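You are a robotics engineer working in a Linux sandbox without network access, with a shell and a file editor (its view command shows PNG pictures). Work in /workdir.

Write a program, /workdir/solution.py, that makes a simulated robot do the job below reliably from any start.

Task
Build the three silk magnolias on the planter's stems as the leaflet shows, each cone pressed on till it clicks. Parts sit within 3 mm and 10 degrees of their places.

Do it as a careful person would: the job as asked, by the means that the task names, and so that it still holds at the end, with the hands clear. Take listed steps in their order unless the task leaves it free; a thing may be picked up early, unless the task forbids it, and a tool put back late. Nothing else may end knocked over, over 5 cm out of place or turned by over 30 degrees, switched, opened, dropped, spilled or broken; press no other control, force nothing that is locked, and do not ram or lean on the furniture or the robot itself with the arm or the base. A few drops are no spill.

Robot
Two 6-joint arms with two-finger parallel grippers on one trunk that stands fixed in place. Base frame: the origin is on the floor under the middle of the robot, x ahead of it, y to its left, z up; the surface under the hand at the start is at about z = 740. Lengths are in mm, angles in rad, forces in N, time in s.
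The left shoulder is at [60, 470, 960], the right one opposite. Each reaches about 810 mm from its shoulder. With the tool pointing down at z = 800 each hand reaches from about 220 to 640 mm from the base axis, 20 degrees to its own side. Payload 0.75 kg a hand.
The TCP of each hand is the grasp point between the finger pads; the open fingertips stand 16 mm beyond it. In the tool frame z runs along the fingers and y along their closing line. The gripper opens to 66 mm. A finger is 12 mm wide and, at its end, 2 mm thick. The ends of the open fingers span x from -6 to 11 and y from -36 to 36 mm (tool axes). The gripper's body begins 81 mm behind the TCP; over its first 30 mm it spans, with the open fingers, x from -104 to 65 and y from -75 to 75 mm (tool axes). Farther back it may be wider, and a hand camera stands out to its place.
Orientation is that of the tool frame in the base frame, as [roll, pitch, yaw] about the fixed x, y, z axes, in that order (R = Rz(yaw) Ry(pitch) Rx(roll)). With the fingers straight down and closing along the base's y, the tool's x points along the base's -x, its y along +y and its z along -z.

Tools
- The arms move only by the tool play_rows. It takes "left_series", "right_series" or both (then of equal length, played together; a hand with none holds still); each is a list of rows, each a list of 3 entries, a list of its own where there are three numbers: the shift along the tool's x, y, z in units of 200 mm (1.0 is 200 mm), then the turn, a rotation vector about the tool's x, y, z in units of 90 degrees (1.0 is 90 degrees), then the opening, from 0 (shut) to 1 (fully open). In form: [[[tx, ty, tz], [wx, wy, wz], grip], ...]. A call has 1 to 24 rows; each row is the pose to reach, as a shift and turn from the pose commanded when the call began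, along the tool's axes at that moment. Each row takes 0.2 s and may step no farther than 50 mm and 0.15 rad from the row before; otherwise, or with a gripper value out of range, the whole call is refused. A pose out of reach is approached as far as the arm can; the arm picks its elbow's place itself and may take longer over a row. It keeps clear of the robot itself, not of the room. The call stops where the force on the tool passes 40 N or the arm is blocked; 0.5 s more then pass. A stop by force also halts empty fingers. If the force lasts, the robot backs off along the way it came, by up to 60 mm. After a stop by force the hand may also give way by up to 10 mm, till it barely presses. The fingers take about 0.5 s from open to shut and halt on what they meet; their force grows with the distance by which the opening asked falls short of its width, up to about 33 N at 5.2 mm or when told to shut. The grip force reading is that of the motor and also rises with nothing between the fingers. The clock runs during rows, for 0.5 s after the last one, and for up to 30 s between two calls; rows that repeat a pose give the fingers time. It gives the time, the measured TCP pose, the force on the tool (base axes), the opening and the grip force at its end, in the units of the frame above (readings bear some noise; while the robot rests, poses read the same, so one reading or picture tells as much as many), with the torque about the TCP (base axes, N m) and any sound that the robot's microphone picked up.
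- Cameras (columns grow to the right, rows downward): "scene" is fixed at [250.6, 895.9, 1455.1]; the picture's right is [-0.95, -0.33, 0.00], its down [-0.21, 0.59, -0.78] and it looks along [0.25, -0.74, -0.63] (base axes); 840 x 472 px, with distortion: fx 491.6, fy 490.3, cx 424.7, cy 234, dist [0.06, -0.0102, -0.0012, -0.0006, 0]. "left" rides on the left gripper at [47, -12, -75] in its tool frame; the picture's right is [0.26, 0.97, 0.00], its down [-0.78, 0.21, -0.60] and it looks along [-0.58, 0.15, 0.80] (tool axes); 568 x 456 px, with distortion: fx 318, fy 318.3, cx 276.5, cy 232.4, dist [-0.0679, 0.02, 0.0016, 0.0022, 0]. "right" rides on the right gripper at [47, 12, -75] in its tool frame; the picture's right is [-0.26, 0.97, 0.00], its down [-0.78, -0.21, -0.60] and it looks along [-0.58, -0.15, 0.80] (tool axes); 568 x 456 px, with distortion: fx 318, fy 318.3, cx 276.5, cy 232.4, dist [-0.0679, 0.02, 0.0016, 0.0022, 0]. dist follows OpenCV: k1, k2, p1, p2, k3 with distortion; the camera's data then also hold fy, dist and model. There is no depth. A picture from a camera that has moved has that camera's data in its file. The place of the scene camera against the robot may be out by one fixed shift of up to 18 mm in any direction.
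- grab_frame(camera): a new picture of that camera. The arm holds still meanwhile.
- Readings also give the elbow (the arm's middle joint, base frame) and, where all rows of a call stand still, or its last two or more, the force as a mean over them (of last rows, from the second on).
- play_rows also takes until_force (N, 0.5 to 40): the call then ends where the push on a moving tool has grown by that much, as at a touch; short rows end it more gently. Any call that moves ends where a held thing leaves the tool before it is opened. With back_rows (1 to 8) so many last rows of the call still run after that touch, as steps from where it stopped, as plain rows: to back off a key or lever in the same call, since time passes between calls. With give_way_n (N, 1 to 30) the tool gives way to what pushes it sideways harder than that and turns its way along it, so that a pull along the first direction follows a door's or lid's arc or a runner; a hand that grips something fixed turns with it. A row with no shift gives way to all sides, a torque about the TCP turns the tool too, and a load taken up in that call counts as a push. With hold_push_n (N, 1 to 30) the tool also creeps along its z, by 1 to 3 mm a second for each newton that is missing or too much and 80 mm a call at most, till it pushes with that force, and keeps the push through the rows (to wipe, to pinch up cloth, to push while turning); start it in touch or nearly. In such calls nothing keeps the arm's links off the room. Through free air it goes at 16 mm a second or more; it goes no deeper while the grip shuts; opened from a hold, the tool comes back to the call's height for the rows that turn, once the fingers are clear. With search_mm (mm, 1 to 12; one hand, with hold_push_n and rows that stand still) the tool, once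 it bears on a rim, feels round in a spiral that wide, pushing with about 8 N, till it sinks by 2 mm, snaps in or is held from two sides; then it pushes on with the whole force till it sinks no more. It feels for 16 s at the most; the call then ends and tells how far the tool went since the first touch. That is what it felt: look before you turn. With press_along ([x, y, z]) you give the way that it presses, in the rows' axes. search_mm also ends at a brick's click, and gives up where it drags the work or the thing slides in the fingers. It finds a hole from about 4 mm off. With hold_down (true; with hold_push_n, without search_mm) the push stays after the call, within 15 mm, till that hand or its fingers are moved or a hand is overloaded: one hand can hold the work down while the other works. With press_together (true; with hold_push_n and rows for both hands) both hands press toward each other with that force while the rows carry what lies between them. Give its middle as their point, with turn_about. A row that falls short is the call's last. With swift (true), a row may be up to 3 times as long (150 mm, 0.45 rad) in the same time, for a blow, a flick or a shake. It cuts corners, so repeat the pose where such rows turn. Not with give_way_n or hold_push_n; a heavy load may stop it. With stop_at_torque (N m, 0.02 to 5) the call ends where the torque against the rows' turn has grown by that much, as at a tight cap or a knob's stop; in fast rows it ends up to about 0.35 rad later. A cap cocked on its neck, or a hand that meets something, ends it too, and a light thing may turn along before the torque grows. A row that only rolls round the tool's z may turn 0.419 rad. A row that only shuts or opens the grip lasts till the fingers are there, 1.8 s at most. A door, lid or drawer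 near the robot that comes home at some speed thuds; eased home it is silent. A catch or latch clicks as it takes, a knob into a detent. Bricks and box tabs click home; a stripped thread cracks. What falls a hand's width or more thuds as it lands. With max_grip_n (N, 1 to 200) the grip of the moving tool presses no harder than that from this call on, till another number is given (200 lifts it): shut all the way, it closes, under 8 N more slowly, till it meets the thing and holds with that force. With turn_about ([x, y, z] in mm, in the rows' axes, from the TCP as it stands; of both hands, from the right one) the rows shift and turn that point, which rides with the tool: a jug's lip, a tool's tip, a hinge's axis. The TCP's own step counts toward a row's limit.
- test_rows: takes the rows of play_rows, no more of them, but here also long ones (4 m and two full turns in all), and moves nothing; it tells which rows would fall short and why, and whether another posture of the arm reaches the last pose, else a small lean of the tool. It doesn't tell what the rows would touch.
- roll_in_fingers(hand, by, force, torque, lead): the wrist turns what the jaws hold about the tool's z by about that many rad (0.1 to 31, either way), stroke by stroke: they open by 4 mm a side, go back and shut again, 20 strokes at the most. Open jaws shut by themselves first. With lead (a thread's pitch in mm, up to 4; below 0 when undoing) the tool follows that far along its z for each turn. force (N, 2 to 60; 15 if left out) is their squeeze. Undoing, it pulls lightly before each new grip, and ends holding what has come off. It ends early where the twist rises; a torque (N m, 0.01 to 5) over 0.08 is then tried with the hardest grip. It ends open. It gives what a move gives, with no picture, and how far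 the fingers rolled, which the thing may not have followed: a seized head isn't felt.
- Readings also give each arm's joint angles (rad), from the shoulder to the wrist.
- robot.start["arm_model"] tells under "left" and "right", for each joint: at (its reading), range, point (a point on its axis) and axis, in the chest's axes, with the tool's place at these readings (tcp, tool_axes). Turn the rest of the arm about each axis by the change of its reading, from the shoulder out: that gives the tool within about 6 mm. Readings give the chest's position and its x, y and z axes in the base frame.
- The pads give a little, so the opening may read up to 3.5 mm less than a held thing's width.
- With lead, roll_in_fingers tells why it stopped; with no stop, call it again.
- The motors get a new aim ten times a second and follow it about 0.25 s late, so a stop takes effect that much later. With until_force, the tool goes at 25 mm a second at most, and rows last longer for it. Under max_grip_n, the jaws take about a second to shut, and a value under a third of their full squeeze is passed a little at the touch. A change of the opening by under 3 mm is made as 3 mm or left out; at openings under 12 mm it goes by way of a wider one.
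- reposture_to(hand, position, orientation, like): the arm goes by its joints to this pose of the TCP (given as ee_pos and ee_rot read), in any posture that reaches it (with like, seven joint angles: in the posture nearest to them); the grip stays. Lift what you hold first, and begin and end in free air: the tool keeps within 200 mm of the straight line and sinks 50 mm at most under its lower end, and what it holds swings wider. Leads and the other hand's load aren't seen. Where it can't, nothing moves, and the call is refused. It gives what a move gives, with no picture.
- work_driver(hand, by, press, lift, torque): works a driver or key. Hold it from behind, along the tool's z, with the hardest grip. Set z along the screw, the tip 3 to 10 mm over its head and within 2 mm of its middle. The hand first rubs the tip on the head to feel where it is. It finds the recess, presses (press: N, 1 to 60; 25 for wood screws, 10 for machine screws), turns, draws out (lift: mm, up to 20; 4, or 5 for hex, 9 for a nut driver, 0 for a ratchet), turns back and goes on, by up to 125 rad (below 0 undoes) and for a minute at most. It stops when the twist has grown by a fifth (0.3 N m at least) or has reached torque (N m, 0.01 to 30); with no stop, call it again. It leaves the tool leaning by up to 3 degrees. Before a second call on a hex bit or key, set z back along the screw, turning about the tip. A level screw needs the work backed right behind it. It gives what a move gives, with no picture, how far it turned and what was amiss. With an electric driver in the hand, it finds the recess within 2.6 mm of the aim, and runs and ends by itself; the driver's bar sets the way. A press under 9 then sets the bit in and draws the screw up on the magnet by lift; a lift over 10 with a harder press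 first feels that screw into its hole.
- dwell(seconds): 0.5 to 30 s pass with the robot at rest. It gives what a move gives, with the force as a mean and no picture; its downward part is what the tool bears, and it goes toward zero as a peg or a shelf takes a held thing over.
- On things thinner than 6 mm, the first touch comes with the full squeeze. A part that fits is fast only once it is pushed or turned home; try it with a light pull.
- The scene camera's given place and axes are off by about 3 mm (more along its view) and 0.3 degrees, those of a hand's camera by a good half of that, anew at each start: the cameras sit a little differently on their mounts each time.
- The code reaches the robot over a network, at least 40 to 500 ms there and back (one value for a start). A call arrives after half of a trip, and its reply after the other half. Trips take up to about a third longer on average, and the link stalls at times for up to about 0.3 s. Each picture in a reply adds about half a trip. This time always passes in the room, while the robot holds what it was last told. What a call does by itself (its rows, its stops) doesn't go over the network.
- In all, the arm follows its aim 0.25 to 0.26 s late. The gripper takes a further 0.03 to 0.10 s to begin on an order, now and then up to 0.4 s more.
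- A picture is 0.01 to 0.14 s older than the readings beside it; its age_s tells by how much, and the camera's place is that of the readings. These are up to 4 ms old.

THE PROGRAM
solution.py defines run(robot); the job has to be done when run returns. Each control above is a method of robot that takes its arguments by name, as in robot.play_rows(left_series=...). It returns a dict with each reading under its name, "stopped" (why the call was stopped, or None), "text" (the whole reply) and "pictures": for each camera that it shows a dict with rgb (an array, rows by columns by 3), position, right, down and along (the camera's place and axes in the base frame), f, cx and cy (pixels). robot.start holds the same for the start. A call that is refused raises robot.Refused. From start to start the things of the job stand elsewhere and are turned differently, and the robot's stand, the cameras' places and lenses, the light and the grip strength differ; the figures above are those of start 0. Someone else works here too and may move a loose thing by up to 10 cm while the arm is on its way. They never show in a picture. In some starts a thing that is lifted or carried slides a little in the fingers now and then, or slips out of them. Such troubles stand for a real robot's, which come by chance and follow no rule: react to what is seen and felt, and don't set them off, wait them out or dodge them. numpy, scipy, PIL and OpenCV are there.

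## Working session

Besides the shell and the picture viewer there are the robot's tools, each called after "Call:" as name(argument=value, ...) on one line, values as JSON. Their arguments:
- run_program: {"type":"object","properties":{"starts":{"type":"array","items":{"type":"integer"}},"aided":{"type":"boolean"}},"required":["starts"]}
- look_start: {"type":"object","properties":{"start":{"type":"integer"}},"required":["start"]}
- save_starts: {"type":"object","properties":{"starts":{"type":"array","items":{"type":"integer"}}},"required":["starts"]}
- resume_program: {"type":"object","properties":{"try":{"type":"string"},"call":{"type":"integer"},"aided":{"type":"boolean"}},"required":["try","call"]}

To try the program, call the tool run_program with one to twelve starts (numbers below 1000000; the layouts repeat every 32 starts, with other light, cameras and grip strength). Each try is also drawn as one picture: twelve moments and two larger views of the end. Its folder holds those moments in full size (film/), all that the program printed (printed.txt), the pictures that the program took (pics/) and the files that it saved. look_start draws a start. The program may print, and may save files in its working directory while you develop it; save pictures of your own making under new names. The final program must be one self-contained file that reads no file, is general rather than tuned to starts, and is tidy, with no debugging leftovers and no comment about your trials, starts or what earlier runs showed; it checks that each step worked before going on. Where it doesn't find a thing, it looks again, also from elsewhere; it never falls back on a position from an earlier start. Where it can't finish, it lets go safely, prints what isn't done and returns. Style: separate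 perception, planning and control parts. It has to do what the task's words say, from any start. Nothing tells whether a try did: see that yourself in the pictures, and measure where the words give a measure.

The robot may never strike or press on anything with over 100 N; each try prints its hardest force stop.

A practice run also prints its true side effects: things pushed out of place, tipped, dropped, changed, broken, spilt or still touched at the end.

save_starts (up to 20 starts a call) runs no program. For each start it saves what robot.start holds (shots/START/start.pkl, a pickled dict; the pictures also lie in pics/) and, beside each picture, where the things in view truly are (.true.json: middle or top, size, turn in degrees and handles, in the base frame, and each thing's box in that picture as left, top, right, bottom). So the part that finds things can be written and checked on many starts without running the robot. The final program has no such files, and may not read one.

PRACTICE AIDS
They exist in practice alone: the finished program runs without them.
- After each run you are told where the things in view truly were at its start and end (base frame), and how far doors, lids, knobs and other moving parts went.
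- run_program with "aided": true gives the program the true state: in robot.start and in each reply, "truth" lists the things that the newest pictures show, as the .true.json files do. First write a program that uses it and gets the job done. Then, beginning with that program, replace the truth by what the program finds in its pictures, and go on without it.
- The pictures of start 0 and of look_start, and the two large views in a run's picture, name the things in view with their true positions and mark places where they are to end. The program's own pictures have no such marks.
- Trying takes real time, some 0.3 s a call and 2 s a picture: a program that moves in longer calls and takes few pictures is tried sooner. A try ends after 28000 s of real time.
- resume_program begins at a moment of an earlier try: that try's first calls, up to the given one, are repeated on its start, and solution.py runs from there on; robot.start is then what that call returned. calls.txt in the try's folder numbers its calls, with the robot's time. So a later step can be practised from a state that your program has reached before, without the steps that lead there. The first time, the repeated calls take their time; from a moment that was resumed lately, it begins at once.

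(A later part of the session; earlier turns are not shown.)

```bash
cd /workdir && cat src/60_arm.py src/70_job.py
```

```text
# =============================================================================
# Control: the arms
# =============================================================================

FULL_OPENING = 66.0


class Trouble(Exception):
    """A step did not go as planned; the caller may look again and retry."""


class Stopped(Trouble):
    """The robot ended a move early."""


class OutOfReach(Trouble):
    """A move was not begun, as the arm could not have made it."""


class JointLag:
    """Learns how far each soft joint trails its command: a sag under load plus friction."""

    SAG = np.array([0.0, -2.9, -3.0, -3.0, -3.0, 0.0]) * 1e-3       # rad per N m
    FRICTION = np.array([2.2, 6.5, 5.5, 3.2, 5.0, 3.0]) * 1e-3      # rad, without load
    FRICTION_GROWTH = np.array([0.0, 0.16, 0.22, 0.0, 0.0, 0.0])    # per N m

    def __init__(self):
        prior = np.array([1 / 1.0e-3, 1 / 2.5e-3]) ** 2
        self.normal = np.tile(np.diag(prior), (6, 1, 1))
        self.moment = prior * np.stack([self.SAG, self.FRICTION], -1)

    def _terms(self, load, direction):
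        return np.stack([load, direction * (1 + self.FRICTION_GROWTH * abs(load))], -1)

    def predict(self, load, direction):
        factors = np.linalg.solve(self.normal, self.moment[..., None])[..., 0]
        return (self._terms(load, direction) * factors).sum(-1)

    def learn(self, load, direction, lag, moved):
        terms = self._terms(load, direction)
        miss = lag - self.predict(load, direction)
        weight = moved / (2e-3 ** 2 + miss ** 2)
        self.normal += weight[:, None, None] * terms[:, :, None] * terms[:, None, :]
        self.moment += (weight * lag)[:, None] * terms


class Arm:
    """One arm, driven in true joint angles: readings plus the calibrated offsets."""

    COMPLIANCE = np.array([4.0, 2.9, 3.0, 10.0, 10.0, 10.0]) * 1e-6     # rad per N mm
    HEAVY = np.array([0, 1, 1, 0, 0, 0])    # the joints that bear the arm's weight

    def __init__(self, robot, side):
        self.robot, self.side = robot, side
        self.mount = Mount(side, robot.start)
        self.nominal = self.mount.nominal
        self.lag = JointLag()
        self.direction = np.ones(6)     # in which each joint moved last
        self.force = np.zeros(3)        # that the hand is told to exert
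        self.opening = FULL_OPENING
        self.heard = ""                 # the sounds so far
        self._read(robot.start)
        self.command = self.reading.copy()
        self.anchored = False           # whether the command that the robot holds is known exactly

    @property
    def q(self):
        return self.reading + self.mount.offsets

    @property
    def pose(self):
        return self.mount.chain.forward(self.q)

    def _read(self, reply):
        self.reply = reply
        self.reading = self.nominal.inverse(*read_pose(reply, self.side))
        self.width = reply[self.side + "_grip_width"]
        self.heard += str(reply.get("heard") or "")

    def _call(self, name, **arguments):
        try:
            self._read(getattr(self.robot, name)(**arguments))
        except self.robot.Refused as refusal:
            raise Trouble(f"the {self.side} arm refused a move: {refusal}") from None

    def anchor(self):
        """Sets the commanded pose outright, a little above where the hand is."""
        command = np.clip(self.reading - [0, 0.03, 0, 0, 0, 0], STOP_LOW + 0.02, STOP_HIGH - 0.02)
        position, axes = self.nominal.forward(command)
        self._call("reposture_to", hand=self.side, position=position.tolist(),
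                   orientation=Rotation.from_matrix(axes).as_euler("xyz").tolist(),
                   like=np.insert(command, 2, 0.0).tolist())
        self.command, self.force, self.anchored = command, np.zeros(3), True

    def play(self, commands, opening=None, swift=False):
        """Sends joint commands as rows of tool poses."""
        self.opening = self.opening if opening is None else opening
        commands = self._subdivide(np.clip(commands, STOP_LOW, STOP_HIGH), 3 if swift else 1)
        for first in range(0, len(commands), 24):
            batch = commands[first:first + 24]
            origin, frame = self.nominal.forward(self.command)
            positions, axes = self.nominal.forward(batch)
            shifts, turns = (positions - origin) @ frame / 200, log_rot(frame.T @ axes) / (np.pi / 2)
            rows = [[*pair, self.opening / FULL_OPENING] for pair in zip(shifts.tolist(), turns.tolist())]
            self._call("play_rows", swift=swift, **{self.side + "_series": rows})
            self.command = batch[-1]
            stopped = self.reply["stopped"]
            if stopped or "out of reach" in self.reply["text"]:
                self.command = self.reading + (0.0 if stopped else self._lead(self.q))
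                self.force, self.anchored = np.zeros(3), False
                raise Stopped(f"the {self.side} arm was stopped: {stopped or 'out of reach'}")

    def _span(self, a, b, count=8):
        """The tool's greatest shift and turn in one of `count` equal steps between two postures."""
        positions, axes = self.nominal.forward(np.linspace(a, b, count + 1))
        return (np.linalg.norm(np.diff(positions, axis=0), axis=1).max(),
                np.linalg.norm(log_rot(np.swapaxes(axes[:-1], 1, 2) @ axes[1:]), axis=1).max())

    def _subdivide(self, commands, stretch):
        out = [self.command]
        for command in commands:
            count = 1
            while (np.divide(self._span(out[-1], command, count), stretch) > (49, 0.147)).any():
                count += 1
            out.extend(np.linspace(out[-1], command, count + 1)[1:])
        return np.array(out[1:])

    def _preload(self, q):
        """How far the commands lead the joints for the hand to exert its force."""
        position, axes = self.mount.chain.forward(q)
        return self.COMPLIANCE * (self.force @ self.mount.chain.jacobian(q, position + axes @ PAD))

    def _lead(self, q):
        """How far the commands must lead the joints for them to get to q, the way they are going."""
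        return self.lag.predict(self.nominal.gravity_load(q), self.direction)

    def follow(self, path, opening=None, swift=False, insist=False):
        """Moves through true joint postures, one a row, leading each joint by its lag.

        Joints that need not move keep their command, so that their friction holds them.
        To `insist` is to go on from the last command where the heavy joints have fallen short of it."""
        began = turning_point = self.q
        command, commands, was_going = self.command - self._preload(began), [], self.direction
        shortfall = np.maximum(was_going * (command - self.reading - self._lead(began)), 0) * insist * self.HEAVY
        for q in path:
            moving = abs(q - turning_point) > 5e-4
            self.direction = np.where(moving, np.sign(q - turning_point), self.direction)
            turning_point = np.where(moving, q, turning_point)
            lead = self._lead(q) + shortfall * was_going * (self.direction == was_going)
            command = np.where(moving, q - self.mount.offsets + lead, command)
            commands.append(command + self._preload(q))
        self.play(commands + commands[-1:], opening, swift)

    def learn_lag(self, began):
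        """Learns from a move through free air."""
        if self.anchored:
            self.lag.learn(self.nominal.gravity_load(self.q), self.direction, self.command - self.reading,
                           (self.q - began) * self.direction > 0.01)

    def push(self, force):
        """Has the hand exert this force (N) on what it holds, from now on."""
        before, self.force = self._preload(self.q), np.array(force, float)
        self.play([self.command + share * (self._preload(self.q) - before) for share in (0.5, 1.0, 1.0)])

    def grip(self, opening):
        self.play([self.command], opening)

    def look(self):
        picture = self.robot.grab_frame(camera=self.side)["pictures"][self.side]
        self.mount.compare(picture, *read_pose(self.reply, self.side))
        view = View(picture, self.mount, self.width)
        self.reading = view.reading
        return view

    def posture(self, position, axes):
        q = self.mount.chain.inverse(position, axes)
        if joint_margin(q) < -0.03:
            raise OutOfReach(f"a pose is out of the {self.side} arm's reach")
        return q

    def glide(self, postures, pace=1.0, opening=None):
        """Moves straight in joint space through the postures, easing in and out.

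        It goes slowly where the elbow is nearly stretched, as friction reads as a great force there."""
        path = [self.q]
        for goal in postures:
            start = path[-1]
            shares = np.linspace(0, 1, 41)
            stretched = np.clip(1.5 - (start + shares[1:, None] * (goal - start))[:, 2], 0, 1)
            rows = np.maximum(max(np.divide(self._span(start, goal), (55, 0.3))) * 8 * (1 + stretched),
                              abs(goal - start)[2] / 0.16 * (1 + 2 * stretched)) / pace / 40
            rows = np.r_[0, np.cumsum(rows + 1e-6)]
            count = int(np.ceil(rows[-1])) + 1
            even = np.linspace(0.4, rows[-1] - 0.4, count - 1) if rows[-1] > 1 else [rows[-1] / 2]
            path.extend(start + share * (goal - start) for share in np.interp([*even, rows[-1]], rows, shares))
        path.insert(-1, 0.2 * path[-2] + 0.8 * path[-1])
        self.follow(path[1:], opening, swift=True)
        self.learn_lag(path[0])

    def travel(self, room, goal, opening=None, load=None):
        """Goes to a posture by a route that is clear of everything."""
        if not self.anchored:
            self.anchor()
        route = find_route(self.mount.chain, room, self.q, goal, max(opening or 0, self.width), load)
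        if route is None:
            raise Trouble(f"there is no clear route for the {self.side} arm")
        self.glide(route, 1.0 if load is None else 0.75, opening)

    def slide(self, position, axes, step=12.0, opening=None, free=False, insist=False):
        """Moves the hand along a straight line; `free` tells that it touches nothing on the way."""
        began, (start, start_axes) = self.q, self.pose
        twist = log_rot(axes @ start_axes.T)
        count = int(max(np.linalg.norm(position - start), 100 * np.linalg.norm(twist)) / step) + 1
        shares = np.r_[np.arange(1, count) / count, 1 - 0.3 / count, 1.0][:, None]
        path = self.mount.chain.inverse(start + shares * (position - start), rot_vec(shares * twist) @ start_axes)
        if (joint_margin(path).min() < min(joint_margin(began), 0) - 0.08
                or abs(np.diff(path, axis=0, prepend=[began])).max() > 0.5):
            raise OutOfReach(f"a line is out of the {self.side} arm's reach")
        self.follow(path, opening, insist=insist)
        if free:
            self.learn_lag(began)

    def trim(self, point, target, across, height, tries):
        """Brings a point (in tool axes) onto a target by small steps.

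        The wrist joints do the level part, as they step finest; the shoulder sets the height."""
        def damped(slopes, miss):
            return np.linalg.solve(slopes.T @ slopes + 100 * np.eye(len(miss)), slopes.T @ miss)

        for _ in range(tries):
            position, axes = self.pose
            miss = target - position - axes @ point
            if np.linalg.norm(miss[:2]) < across and abs(miss[2]) < height:
                break
            slopes, step = self.mount.chain.jacobian(self.q, target - miss), np.zeros(6)
            step[3:5] = damped(slopes[:2, 3:5], miss[:2])
            if abs(miss[2] - slopes[2] @ step) > height:
                step[[1, 3, 4]] = damped(slopes[:, [1, 3, 4]], miss)
            self.follow([self.q + 0.9 * step], insist=True)

    def sink(self, depth, force=0.0):
        """Lowers the hand by the shoulder alone, which keeps it from straying sideways: by `depth`,
        and by as much more as makes it bear with `force` on whatever it meets there."""
        lever = -self.mount.chain.jacobian(self.q, self.pose[0])[2, 1]
        step = np.eye(6)[1] * (depth / lever + 1.3 * force * lever * self.COMPLIANCE[1])
        self.follow([self.q + share * step for share in (0.25, 0.5, 0.75, 1.0)], insist=True)


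# =============================================================================
# Control: the job
# =============================================================================

class Job:
    MOST_TROUBLES = 25
    MOST_STEPS = 70
    MOST_SHIFTS = 4

    def __init__(self, robot):
        self.scene = Scene()
        self.arms = {side: Arm(robot, side) for side in SIDES}
        self.hands = {side: Hand(arm, self.scene, self.chains) for side, arm in self.arms.items()}
        self.lookouts = None
        self.planter_in_doubt = False
        self.shifts = 0

    def chains(self):
        return {side: arm.mount.chain for side, arm in self.arms.items()}

    def use(self, side):
        """The hand that is to work; the other one is parked."""
        for other in SIDES:
            if other != side:
                self.hands[other].park()
        return self.hands[side]

    # ---- looking

    def survey(self):
        """Looks over the table with each hand, calibrates the arms, and finds the planter and the parts."""
        views = {}
        for side, arm in self.arms.items():
            arm.anchor()
            arm.glide([lookout(side, *REST)], 1.5, FULL_OPENING)
        for side, arm in self.arms.items():
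            views[side] = []
            for values in SURVEY:
                arm.glide([lookout(side, *values)], 1.2)
                views[side].append(arm.look())
            arm.glide([lookout(side, 400, 25, 1080, -120, -25), lookout(side, *REST)], 1.5)
            balance_colours(arm.mount, views[side])
        sightings = Sightings(views["left"] + views["right"])
        calibrate([arm.mount for arm in self.arms.values()], sightings)
        self.lookouts = Lookouts({side: views[side][0] for side in SIDES})
        self.scene.planter = find_planter(sightings.views)
        if self.scene.planter is None:
            raise Trouble("the planter is not to be seen")
        for view in sightings.views:
            self.scene.ground.add_view(view, self.scene.planter)
        self.scene.note_parts(sightings.parts())
        self.seek_parts(sightings)

    def look_at(self, points, weights, eyes):
        """Takes the picture that shows most of the points, from none of the places in `eyes`."""
        side, posture, seen, eye = self.lookouts.best(self.scene, points, weights, eyes)
        eyes.append(eye)
        self.use(side).withdraw()
        self.arms[side].travel(Room(self.scene), posture, FULL_OPENING)
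        view = self.arms[side].look()
        self.scene.ground.add_view(view, self.scene.planter)
        self.scene.forget_gone(view)
        return view, seen

    def seek_parts(self, sightings, pictures=10):
        """Looks where the table has been seen least, till no part is missing."""
        ground, eyes = self.scene.ground, []
        for _ in range(pictures):
            for place in sightings.unconfirmed(self.scene.loose):
                ground.doubt(place, 20, 40.0)
            if not self.scene.missing():
                return
            points, weights = ground.wanted_points()
            sightings.add(self.look_at(points, weights, eyes)[0])
            self.scene.note_parts(sightings.parts())

    def measure_planter(self):
        """Measures the planter afresh, with all that lies round it."""
        scene, eyes, sightings = self.scene, [], Sightings()
        points = scene.planter.foot + level_grid((-180, -75), (181, 76), 30.0, Planter.SOIL[2]).reshape(-1, 3) @ scene.planter.axes.T
        weights = np.ones(len(points))
        for count in range(10):
            view, seen = self.look_at(points, weights, eyes)
            weights[seen] *= 0.5
            sightings.add(view)
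            planter = find_planter(sightings.views, scene.planter) if count >= 3 else None
            if planter:
                scene.planter = replace(planter, confirmed=True)
                scene.note_parts(sightings.parts())
                for hand in self.hands.values():
                    hand.pin_errors.clear()
                self.planter_in_doubt = False
                return
        raise Trouble("the planter is not to be seen")

    # ---- working

    def work(self):
        troubles, known_missing = 0, self.scene.missing()
        for _ in range(self.MOST_STEPS):
            step = None
            try:
                self.recover()
                if self.planter_in_doubt:
                    self.measure_planter()
                if self.scene.missing() - known_missing:
                    self.seek_parts(Sightings())
                known_missing = self.scene.missing()
                step = Strategy(self.scene, self.chains()).next_step(self.shifts < self.MOST_SHIFTS)
                if step is None:
                    return
                hand = self.use(step.side)
                if isinstance(step, Shift):
                    self.shifts += 1
                    self.planter_in_doubt = True
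                    hand.shift(step)
                else:
                    hand.carry_out(step)
            except Trouble as trouble:
                print(trouble)
                troubles += 1
                self.planter_in_doubt |= isinstance(trouble, PinLost)
                if isinstance(step, Move) and not isinstance(trouble, Surprise):
                    step.part.mishaps.append(step)
                if troubles > self.MOST_TROUBLES:
                    return

    def recover(self):
        """Frees the hands after a step that went wrong: whatever they still hold is laid down."""
        for hand in self.hands.values():
            if hand.hold and hand.arm.width < hand.hold.part.kind.width - 6:
                self.scene.ground.doubt(hand.held.middle, 150, 10.0)
                hand.release()
            hand.withdraw()
            if hand.hold:
                move = hand.planner.set_down(hand.move)
                if move is None:
                    raise Trouble(f"there is no place to lay the {hand.hold.part}")
                hand.lay(move)

    def finish(self):
        """Lets go, takes the hands away and tells what is left undone."""
        for _ in range(3):
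            try:
                self.recover()
                for hand in self.hands.values():
                    hand.park()
                break
            except Trouble as trouble:
                print(trouble)
        if self.scene.planter is None:
            print("Not done: none of the flowers is built.")
            return
        for stem in STEMS:
            wanted = self.scene.planter.wanted(stem)
            if wanted:
                print(f"Not done: stem {stem + 2} still lacks:", ", ".join(map(str, wanted)))


def run(robot):
    job = Job(robot)
    try:
        job.survey()
        job.work()
    except Trouble as trouble:
        print(trouble)
    job.finish()
```

```bash
cd /workdir && cat src/50_room.py src/52_moves.py
```

```text
# =============================================================================
# Planning: room for the arm
# =============================================================================

# Balls that cover the hand, as (x, y, z, radius) in tool axes; a finger's y counts from its inner face.
FINGER_BALLS = np.array([[-3.5, 1, 14, 3.5], [3.5, 1, 14, 3.5], [-2, 4, 4, 6], [4, 4, 4, 6], [0, 7, -10, 9],
                         [7, 7, -10, 9], [4, 12, -28, 14], [14, 12, -28, 14], [8, 18, -50, 20],
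                         [22, 18, -50, 20], [10, 22, -70, 24]])
BODY_BALLS = np.array([[50, 14, -84, 29], [0, 52, -102, 30], [0, 20, -102, 30], [-45, 5, -105, 28],
                       [-82, 3, -102, 27], [-98, 15, -87, 12], [-98, 15, -117, 12], [-75, 15, -87, 12],
                       [0, 8, -145, 45], [0, 3, -200, 44]])
FOREARM_RADIUS = 38.0
# The robot's own deck and the feet of its arms, as blocks.
ROBOT_BLOCKS = [(0, 0, 0, 205, 700, 0, 826), (60, 470, 0, 0, 0, 100, 1010), (60, -470, 0, 0, 0, 100, 1010)]


class Room:
    """Tells how far the arm stays from everything."""

    AMPLE = 30.0

    def __init__(self, scene, without_part=None, without_stem=None):
        self.blocks = np.array(scene.blocks(without_part, without_stem) + ROBOT_BLOCKS)
        self.ground = scene.ground

    def clearance(self, chain, q, opening, load=None):
        """The least gap, up to AMPLE, for each posture in q (n, 6); `load` adds balls in tool axes."""
        half = np.concatenate([FINGER_BALLS + [0, opening / 2, 0, 0], BODY_BALLS])
        balls = np.concatenate([half, half * [1, -1, 1, 1]] + ([] if load is None else [load]))
        elbow, wrist, position, axes = chain.links(q)
        forearm = wrist[:, None] + (elbow - wrist)[:, None] * np.linspace(0.15, 0.75, 5)[:, None]
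        centres = np.concatenate([position[:, None] + balls[:, :3] @ np.swapaxes(axes, 1, 2), forearm], 1)
        radii = np.r_[balls[:, 3], [FOREARM_RADIUS] * 5]
        bottoms = centres[..., 2] - radii
        fingertips = np.r_[balls[:, 2] > 0, [False] * 5]
        gaps = bottoms - self.ground.height[self.ground.cells(centres)] + 20 * fingertips
        gaps = np.minimum(gaps, self.AMPLE).ravel()

        order = np.argsort(bottoms.ravel())
        x, y, z = (centres[..., k].ravel()[order].astype(np.float32) for k in range(3))
        bottoms, radii = bottoms.ravel()[order], radii[order % len(radii)]
        for block in self.blocks.tolist():
            low = np.searchsorted(bottoms, block[6] + self.AMPLE)
            span = sum(block[3:6]) + radii.max() + self.AMPLE
            near = np.flatnonzero((abs(x[:low] - block[0]) < span) & (abs(y[:low] - block[1]) < span))
            if len(near):
                beside = np.maximum(block_distance(x[near], y[near], block), 0)
                distances = np.sqrt(beside ** 2 + np.maximum(z[near] - block[6], 0) ** 2) - radii[near]
                gaps[order[near]] = np.minimum(gaps[order[near]], distances)
        return gaps.reshape(len(q), -1).min(1)


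def find_route(chain, room, start, goal, opening, load=None):
    """Postures that lead from start to goal, straight in joint space, well clear of everything."""
    def detours(q):
        position, axes = chain.forward(q)
        back = unit((chain.shoulder - position) * [1, 1, 0])
        options = np.array([chain.inverse(position + back * retreat + UP * max(height - position[2], 0), axes)
                            for retreat in (0, 60, 160) for height in (0, 900, 1010, 1050)])
        return np.unique(options[joint_margin(options) > -0.03], axis=0)

    def travel(a, b):
        return abs((b - a) * [600, 600, 400, 150, 200, 120]).max(-1)

    def leg(a, b):
        steps = np.linspace(a, b, int(travel(a, b) / 14) + 2)
        return room.clearance(chain, steps, opening, load), np.linspace(0, travel(a, b), len(steps))

    def end_leg(end, via):
        """Near its ends a route may be as tight as the end itself."""
        gaps, run = leg(end, via)
        return (gaps - np.minimum(gaps[0] - 2 + growth * run, wanted)).min()

    for wanted, growth in ((22.0, 0.1), (10.0, 0.1), (3.0, 0.05), (0.0, 0.0)):
        outs, ins = ([via for via in [end, *detours(end)] if end_leg(end, via) >= 0] for end in (start, goal))
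        pairs = sorted(((a, b) for a in outs for b in ins),
                       key=lambda ab: travel(start, ab[0]) + travel(*ab) + travel(ab[1], goal))
        for a, b in pairs:
            gaps, run = leg(a, b)
            needed = np.minimum(np.minimum(gaps[0] + growth * run, gaps[-1] + growth * run[::-1]) - 2, wanted)
            if (gaps >= needed).all():
                route = [start, a, b, goal]
                return [q for last, q in zip(route, route[1:]) if travel(last, q) > 1] or [goal]
    return None


# =============================================================================
# Planning: how to take a part and bring it to its stem
# =============================================================================

AZIMUTHS = deg(np.arange(0, 360, 5.0))
TILTS = deg(np.arange(-50, 46, 5.0))
HOVER = 55.0        # of the hand over a part on the table
PIN_HOVER = 18.0    # of a held part over a pin's tip


def grasp_pose(part, azimuth, tilt):
    """The tool pose(s) for taking a part, with the hand's azimuth counted from the part's yaw."""
    axes = hand_axes(part.yaw + azimuth, tilt)
    rise = part.kind.tips + 6 * (abs(np.sin(tilt)) + np.cos(tilt))
    floor = part.middle[2] - (8 if part.kind is CONE else part.kind.hub / 2)
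    point = np.array([*part.middle[:2], floor]) + UP * np.asarray(rise)[..., None]
    return point - axes @ PAD, axes


def is_crosswise(kind, azimuth):
    """Whether the fingers meet a cone so far askew that they hold it as it lies, by its ends."""
    return (kind is CONE) & (abs(wrap(azimuth, np.pi)) > deg(12))


def settled(kind, azimuth):
    """The hand's azimuth from the part's yaw once the fingers have shut, which pushes a cone into line."""
    return azimuth - wrap(azimuth, np.pi) * (kind is CONE) * ~is_crosswise(kind, azimuth)


def opening_for(kind, crosswise=False):
    return (kind.hub if crosswise else kind.width) + (11.0 if kind is CONE else 8.0)


def stem_axes(kind, azimuth):
    """A part's axes on a stem, for a hand of this azimuth that took it along its yaw."""
    return rot_z(azimuth + np.pi) if kind is CONE else rot_z(azimuth)


def cheapest(costs):
    return np.unravel_index(np.argmin(costs), costs.shape)


@dataclass
class Move:
    """One arm takes a part and brings it to a stem, or to a spot on the table."""
    part: Part
    side: str
    azimuth: float          # of the hand as it takes the part, counted from the part's yaw
    tilt: float
    goal: Part              # the part as it is to end
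    stem: int = None
    cost: float = 0.0

    @property
    def crosswise(self):
        return is_crosswise(self.part.kind, self.azimuth)

    def distances(self):
        """How many grid steps each grasp (side, tilt, azimuth) lies from that of this move."""
        steps = np.maximum(abs(TILTS - self.tilt)[:, None], abs(wrap(AZIMUTHS - self.azimuth))) / deg(5)
        return np.array([steps if side == self.side else steps + np.inf for side in SIDES])


class Planner:
    """Searches hand poses on a grid of arms, tilts and azimuths, for one state of the scene."""

    RELAY_COST = 4.0

    def __init__(self, scene, chains):
        self.scene, self.chains = scene, chains
        self.table_costs, self.stem_costs = cache(self.table_costs), cache(self.stem_costs)

    def supposing(self, **changes):
        """The planner for a changed scene."""
        return Planner(replace(self.scene, **changes), self.chains)

    def when_due(self, kind):
        """The planner for the time when the flowers have grown to this layer."""
        layer, planter = LAYERS.index(kind), self.scene.planter
        return self.supposing(planter=Planter(planter.pose, {
            stem: max(count, layer + abs(stem)) for stem, count in planter.layers.items()}))

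    def pose_costs(self, room, opening, positions, axes, rises, slack=0.0):
        """The cost (side, ...) of hand poses that must be good at each of the rises.

        A `slack` of 1 allows for the small errors that turn up as a plan is carried out."""
        costs = np.full((len(SIDES),) + positions.shape[:-1], np.inf)
        for side, out in zip(SIDES, costs):
            chain = self.chains[side]
            q = np.array([chain.inverse(positions + UP * rise, axes) for rise in rises])
            margin = joint_margin(q).min(0) + 0.03 * slack
            usable = (margin > 0) & (np.ptp(q, axis=0).max(-1) < 1.0)
            if usable.any():
                q = q[:, usable]
                gap = np.min([room.clearance(chain, level, opening) for level in q], axis=0) + 2 * slack
                strain = 1.5 * np.exp(-margin[usable] / 0.08) + np.exp((JOINT_LOW[2] - q[..., 2].min(0)) / 0.15)
                out[usable] = np.where(gap > 0, 4 * np.exp(-abs(gap) / 5) + 0.4 * abs(q[0, :, 3]) + strain, np.inf)
        return costs

    def reach_costs(self, part, room, crosswise=False):
        """The cost (side, tilt, azimuth from the part's yaw) of having the hand at a lying part."""
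        positions, axes = grasp_pose(part, *np.meshgrid(AZIMUTHS, TILTS))
        return self.pose_costs(room, opening_for(part.kind, crosswise), positions, axes, (0.0, HOVER))

    @staticmethod
    def grasp_costs(part):
        """The cost (side, tilt, azimuth from the part's yaw) of gripping a part, wherever it lies."""
        costs = (TILTS[:, None] / deg(40)) ** 4 + sum(4.0 * (move.distances() < 3.5) for move in part.mishaps)
        if part.kind is CONE:
            costs = costs + np.where(is_crosswise(CONE, AZIMUTHS), 2.5 + 1.5 * abs(np.sin(2 * AZIMUTHS)),
                                     30 * np.sin(AZIMUTHS) ** 2)
        return costs

    def table_costs(self, part):
        """The cost (side, tilt, azimuth from the part's yaw) of taking a lying part."""
        room = Room(self.scene, part)
        costs = self.reach_costs(part, room)
        if part.kind is CONE:
            costs = np.where(is_crosswise(CONE, AZIMUTHS), self.reach_costs(part, room, True), costs)
        return costs + self.grasp_costs(part)

    def can_take(self, move):
        """Whether a move's grasp is in reach and clear, as the part lies now."""
        position, axes = grasp_pose(move.part, move.azimuth, move.tilt)
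        costs = self.pose_costs(Room(self.scene, move.part), opening_for(move.part.kind, move.crosswise),
                                position[None], axes[None], (0.0, HOVER), 1.0)
        return np.isfinite(costs[SIDES.index(move.side), 0])

    def seat_costs(self, hold, stem, axes, slack=0.0):
        """The cost (side, ...) of lowering a held part with these axes onto a stem."""
        planter, kind = self.scene.planter, hold.part.kind
        seat = planter.place(stem, kind).origin
        rises = (0.0, planter.tip(stem)[2] - seat[2] + PIN_HOVER)
        return self.pose_costs(Room(self.scene, without_stem=stem), opening_for(kind), *hold.hand_pose(seat, axes),
                               rises, slack)

    def stem_costs(self, kind, stem):
        """The cost (side, tilt on the table, azimuth from the planter's yaw) of threading a part.

        The camera is to be on top there, looking down the part's hole."""
        part = Part.lying(kind, False, (0.0, 0.0), 0.0)
        azimuths, tilts = np.meshgrid(AZIMUTHS, TILTS)
        if kind is CONE:
            costs = np.where(tilts < deg(-32), ((tilts + deg(46)) / deg(8)) ** 2, np.inf)
        else:
            costs = np.where(tilts > deg(12), ((tilts - deg(28)) / deg(14)) ** 2, np.inf)
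        costs, usable = np.array([costs] * len(SIDES)), np.isfinite(costs)
        hold = Hold.of(part, *grasp_pose(part, 0 * azimuths[usable], tilts[usable]))
        costs[:, usable] += self.seat_costs(hold, stem, stem_axes(kind, self.scene.planter.pose[2] + azimuths[usable]))
        return costs

    def turn_on_stem(self, move, hold, axes):
        """The axes for a part on its stem, `axes` if they will do, given how it really sits in the fingers."""
        turns = wrap(AZIMUTHS[::len(AZIMUTHS) // (move.part.kind.lobes or len(AZIMUTHS))])
        costs = self.seat_costs(hold, move.stem, rot_z(turns) @ axes, 1.0)[SIDES.index(move.side)]
        if np.isinf(costs.min()):
            return None
        return rot_z(turns[np.argmin(costs + 2.0 * (turns != 0) + abs(turns))]) @ axes

    def last_leg(self, part, stem):
        """The cost (side, tilt, azimuth from the part's yaw) of going on to a stem from each grasp,
        and the index of the hand's azimuth at the stem."""
        count = len(AZIMUTHS)
        shifts = (np.arange(count)[:, None] + np.arange(0, count, count // (part.kind.lobes or count))) % count
        options = self.stem_costs(part.kind, stem)[..., shifts]
        if part.kind is CONE:
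            options[:, :, 1:] = np.inf
        return options.min(-1), shifts[np.arange(count), options.argmin(-1)]

    def direct(self, part, stem):
        """The move that brings a part to a stem in one go, or None."""
        onward, arrival = self.last_leg(part, stem)
        costs = self.table_costs(part) + onward
        best = side, tilt, azimuth = cheapest(costs)
        if np.isinf(costs[best]):
            return None
        planter = self.scene.planter
        goal = planter.place(stem, part.kind)
        goal.axes = stem_axes(part.kind, planter.pose[2] + AZIMUTHS[arrival[best]] - AZIMUTHS[azimuth])
        return Move(part, SIDES[side], AZIMUTHS[azimuth], TILTS[tilt], goal, stem, costs[best])

    def free_spots(self, part, shunned):
        """Places on the bare table, and for each the room that the part has there at each yaw."""
        ground, kind = self.scene.ground, part.kind
        spots = level_grid((290, -340), (640, 470), 15.0, TABLE).reshape(-1, 3)
        radius = 16.5 if kind is LEAF else kind.radius
        offsets = heading(AZIMUTHS[::3, None]) * np.linspace(-1, 1, 5)[:, None] * (kind.radius - radius)
        discs = spots[:, None, None] + offsets
        gaps = nearest_block(discs, [*self.scene.blocks(part), *shunned])
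        inland = ndimage.distance_transform_edt(ground.level)[ground.cells(discs)] * ground.STEP
        gaps = np.minimum(gaps, inland - 10).min(-1).repeat(3, axis=1) - radius
        usable = gaps.max(1) > 10
        return spots[usable], gaps[usable]

    def relay(self, part, stem=None, shunned=(), taking=None):
        """The move that lays a part where it can be taken when it is due and, if a stem is given,
        from where it can be brought to that stem; or None. `taking` gives the grasps' costs."""
        taking = self.table_costs(part) if taking is None else taking
        onward = np.zeros_like(taking) if stem is None else self.last_leg(part, stem)[0]
        onward = onward + self.grasp_costs(replace(part, mishaps=[]))
        spots, gaps = self.free_spots(part, shunned)
        if np.isinf(taking.min()) or np.isinf(onward.min()) or not len(spots):
            return None

        def strain(costs):
            reach = np.array([np.linalg.norm((spots - SHOULDER[side])[:, :2], axis=1) for side in SIDES])
            return (costs.min((1, 2))[:, None] + (np.maximum(reach - 560, 0) / 80) ** 2).min(0)

        promise = (strain(taking) + strain(onward) + 4 * np.exp(-gaps.max(1) / 25)
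                   + np.linalg.norm(spots - part.middle, axis=1) / 500)
        room, count = Room(self.when_due(part.kind).scene, part), len(AZIMUTHS)
        laying, retaking = ((np.arange(count)[:, None] + np.round(azimuths / AZIMUTHS[1]).astype(int)) % count
                            for azimuths in (settled(part.kind, AZIMUTHS), AZIMUTHS))
        best = None
        for attempt in range(40):
            k = np.argmin(promise)
            if np.isinf(promise[k]) or (best and attempt >= 8):
                break
            promise[np.linalg.norm(spots - spots[k], axis=1) < 25] = np.inf
            there = self.reach_costs(Part.lying(part.kind, part.pink, spots[k], 0.0), room)
            first, second = there[..., laying] + taking[:, :, None], there[..., retaking] + onward[:, :, None]
            costs = (first.min((0, 1, 3)) + second.min((0, 1, 3)) + self.RELAY_COST * (1 + part.relays)
                     + np.where(gaps[k] > 10, 4 * np.exp(-gaps[k] / 15), np.inf))
            yaw = np.argmin(costs)
            if costs[yaw] < (best.cost if best else np.inf):
                side, tilt, azimuth = cheapest(first[:, :, yaw])
                goal = Part.lying(part.kind, part.pink, spots[k], AZIMUTHS[yaw])
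                best = Move(part, SIDES[side], AZIMUTHS[azimuth], TILTS[tilt], goal, None, costs[yaw])
        return best

    def set_down(self, move):
        """The move that lays down the part which was taken for another move; or None."""
        return self.relay(move.part, taking=np.where(move.distances() < 0.5, 0.0, np.inf))

    def move_for(self, part, stem):
        """The next move on a part's way to a stem, or None."""
        direct = self.direct(part, stem)
        if direct and direct.cost < 7:
            return direct
        return min(filter(None, (direct, self.relay(part, stem))), key=lambda move: move.cost, default=None)

    def make_room(self, part, plan):
        """The move that takes away whichever other part keeps plan(planner) from finding a move; or None."""
        loose = self.scene.loose
        if not plan(self.supposing(loose=[part])):
            return None
        for blocker in sorted(loose, key=lambda other: np.linalg.norm(other.middle - part.middle))[1:]:
            others = [other for other in loose if other is not blocker]
            freed = plan(self.supposing(loose=others))
            if freed:
                shunned = [(*at.middle[:2], 0, 0, 0, at.kind.radius + 35, 0) for at in (part, freed.goal, blocker)]
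                move = self.relay(blocker, shunned=shunned)
                if move and plan(self.supposing(loose=others + [move.goal])):
                    return move
        return None
```

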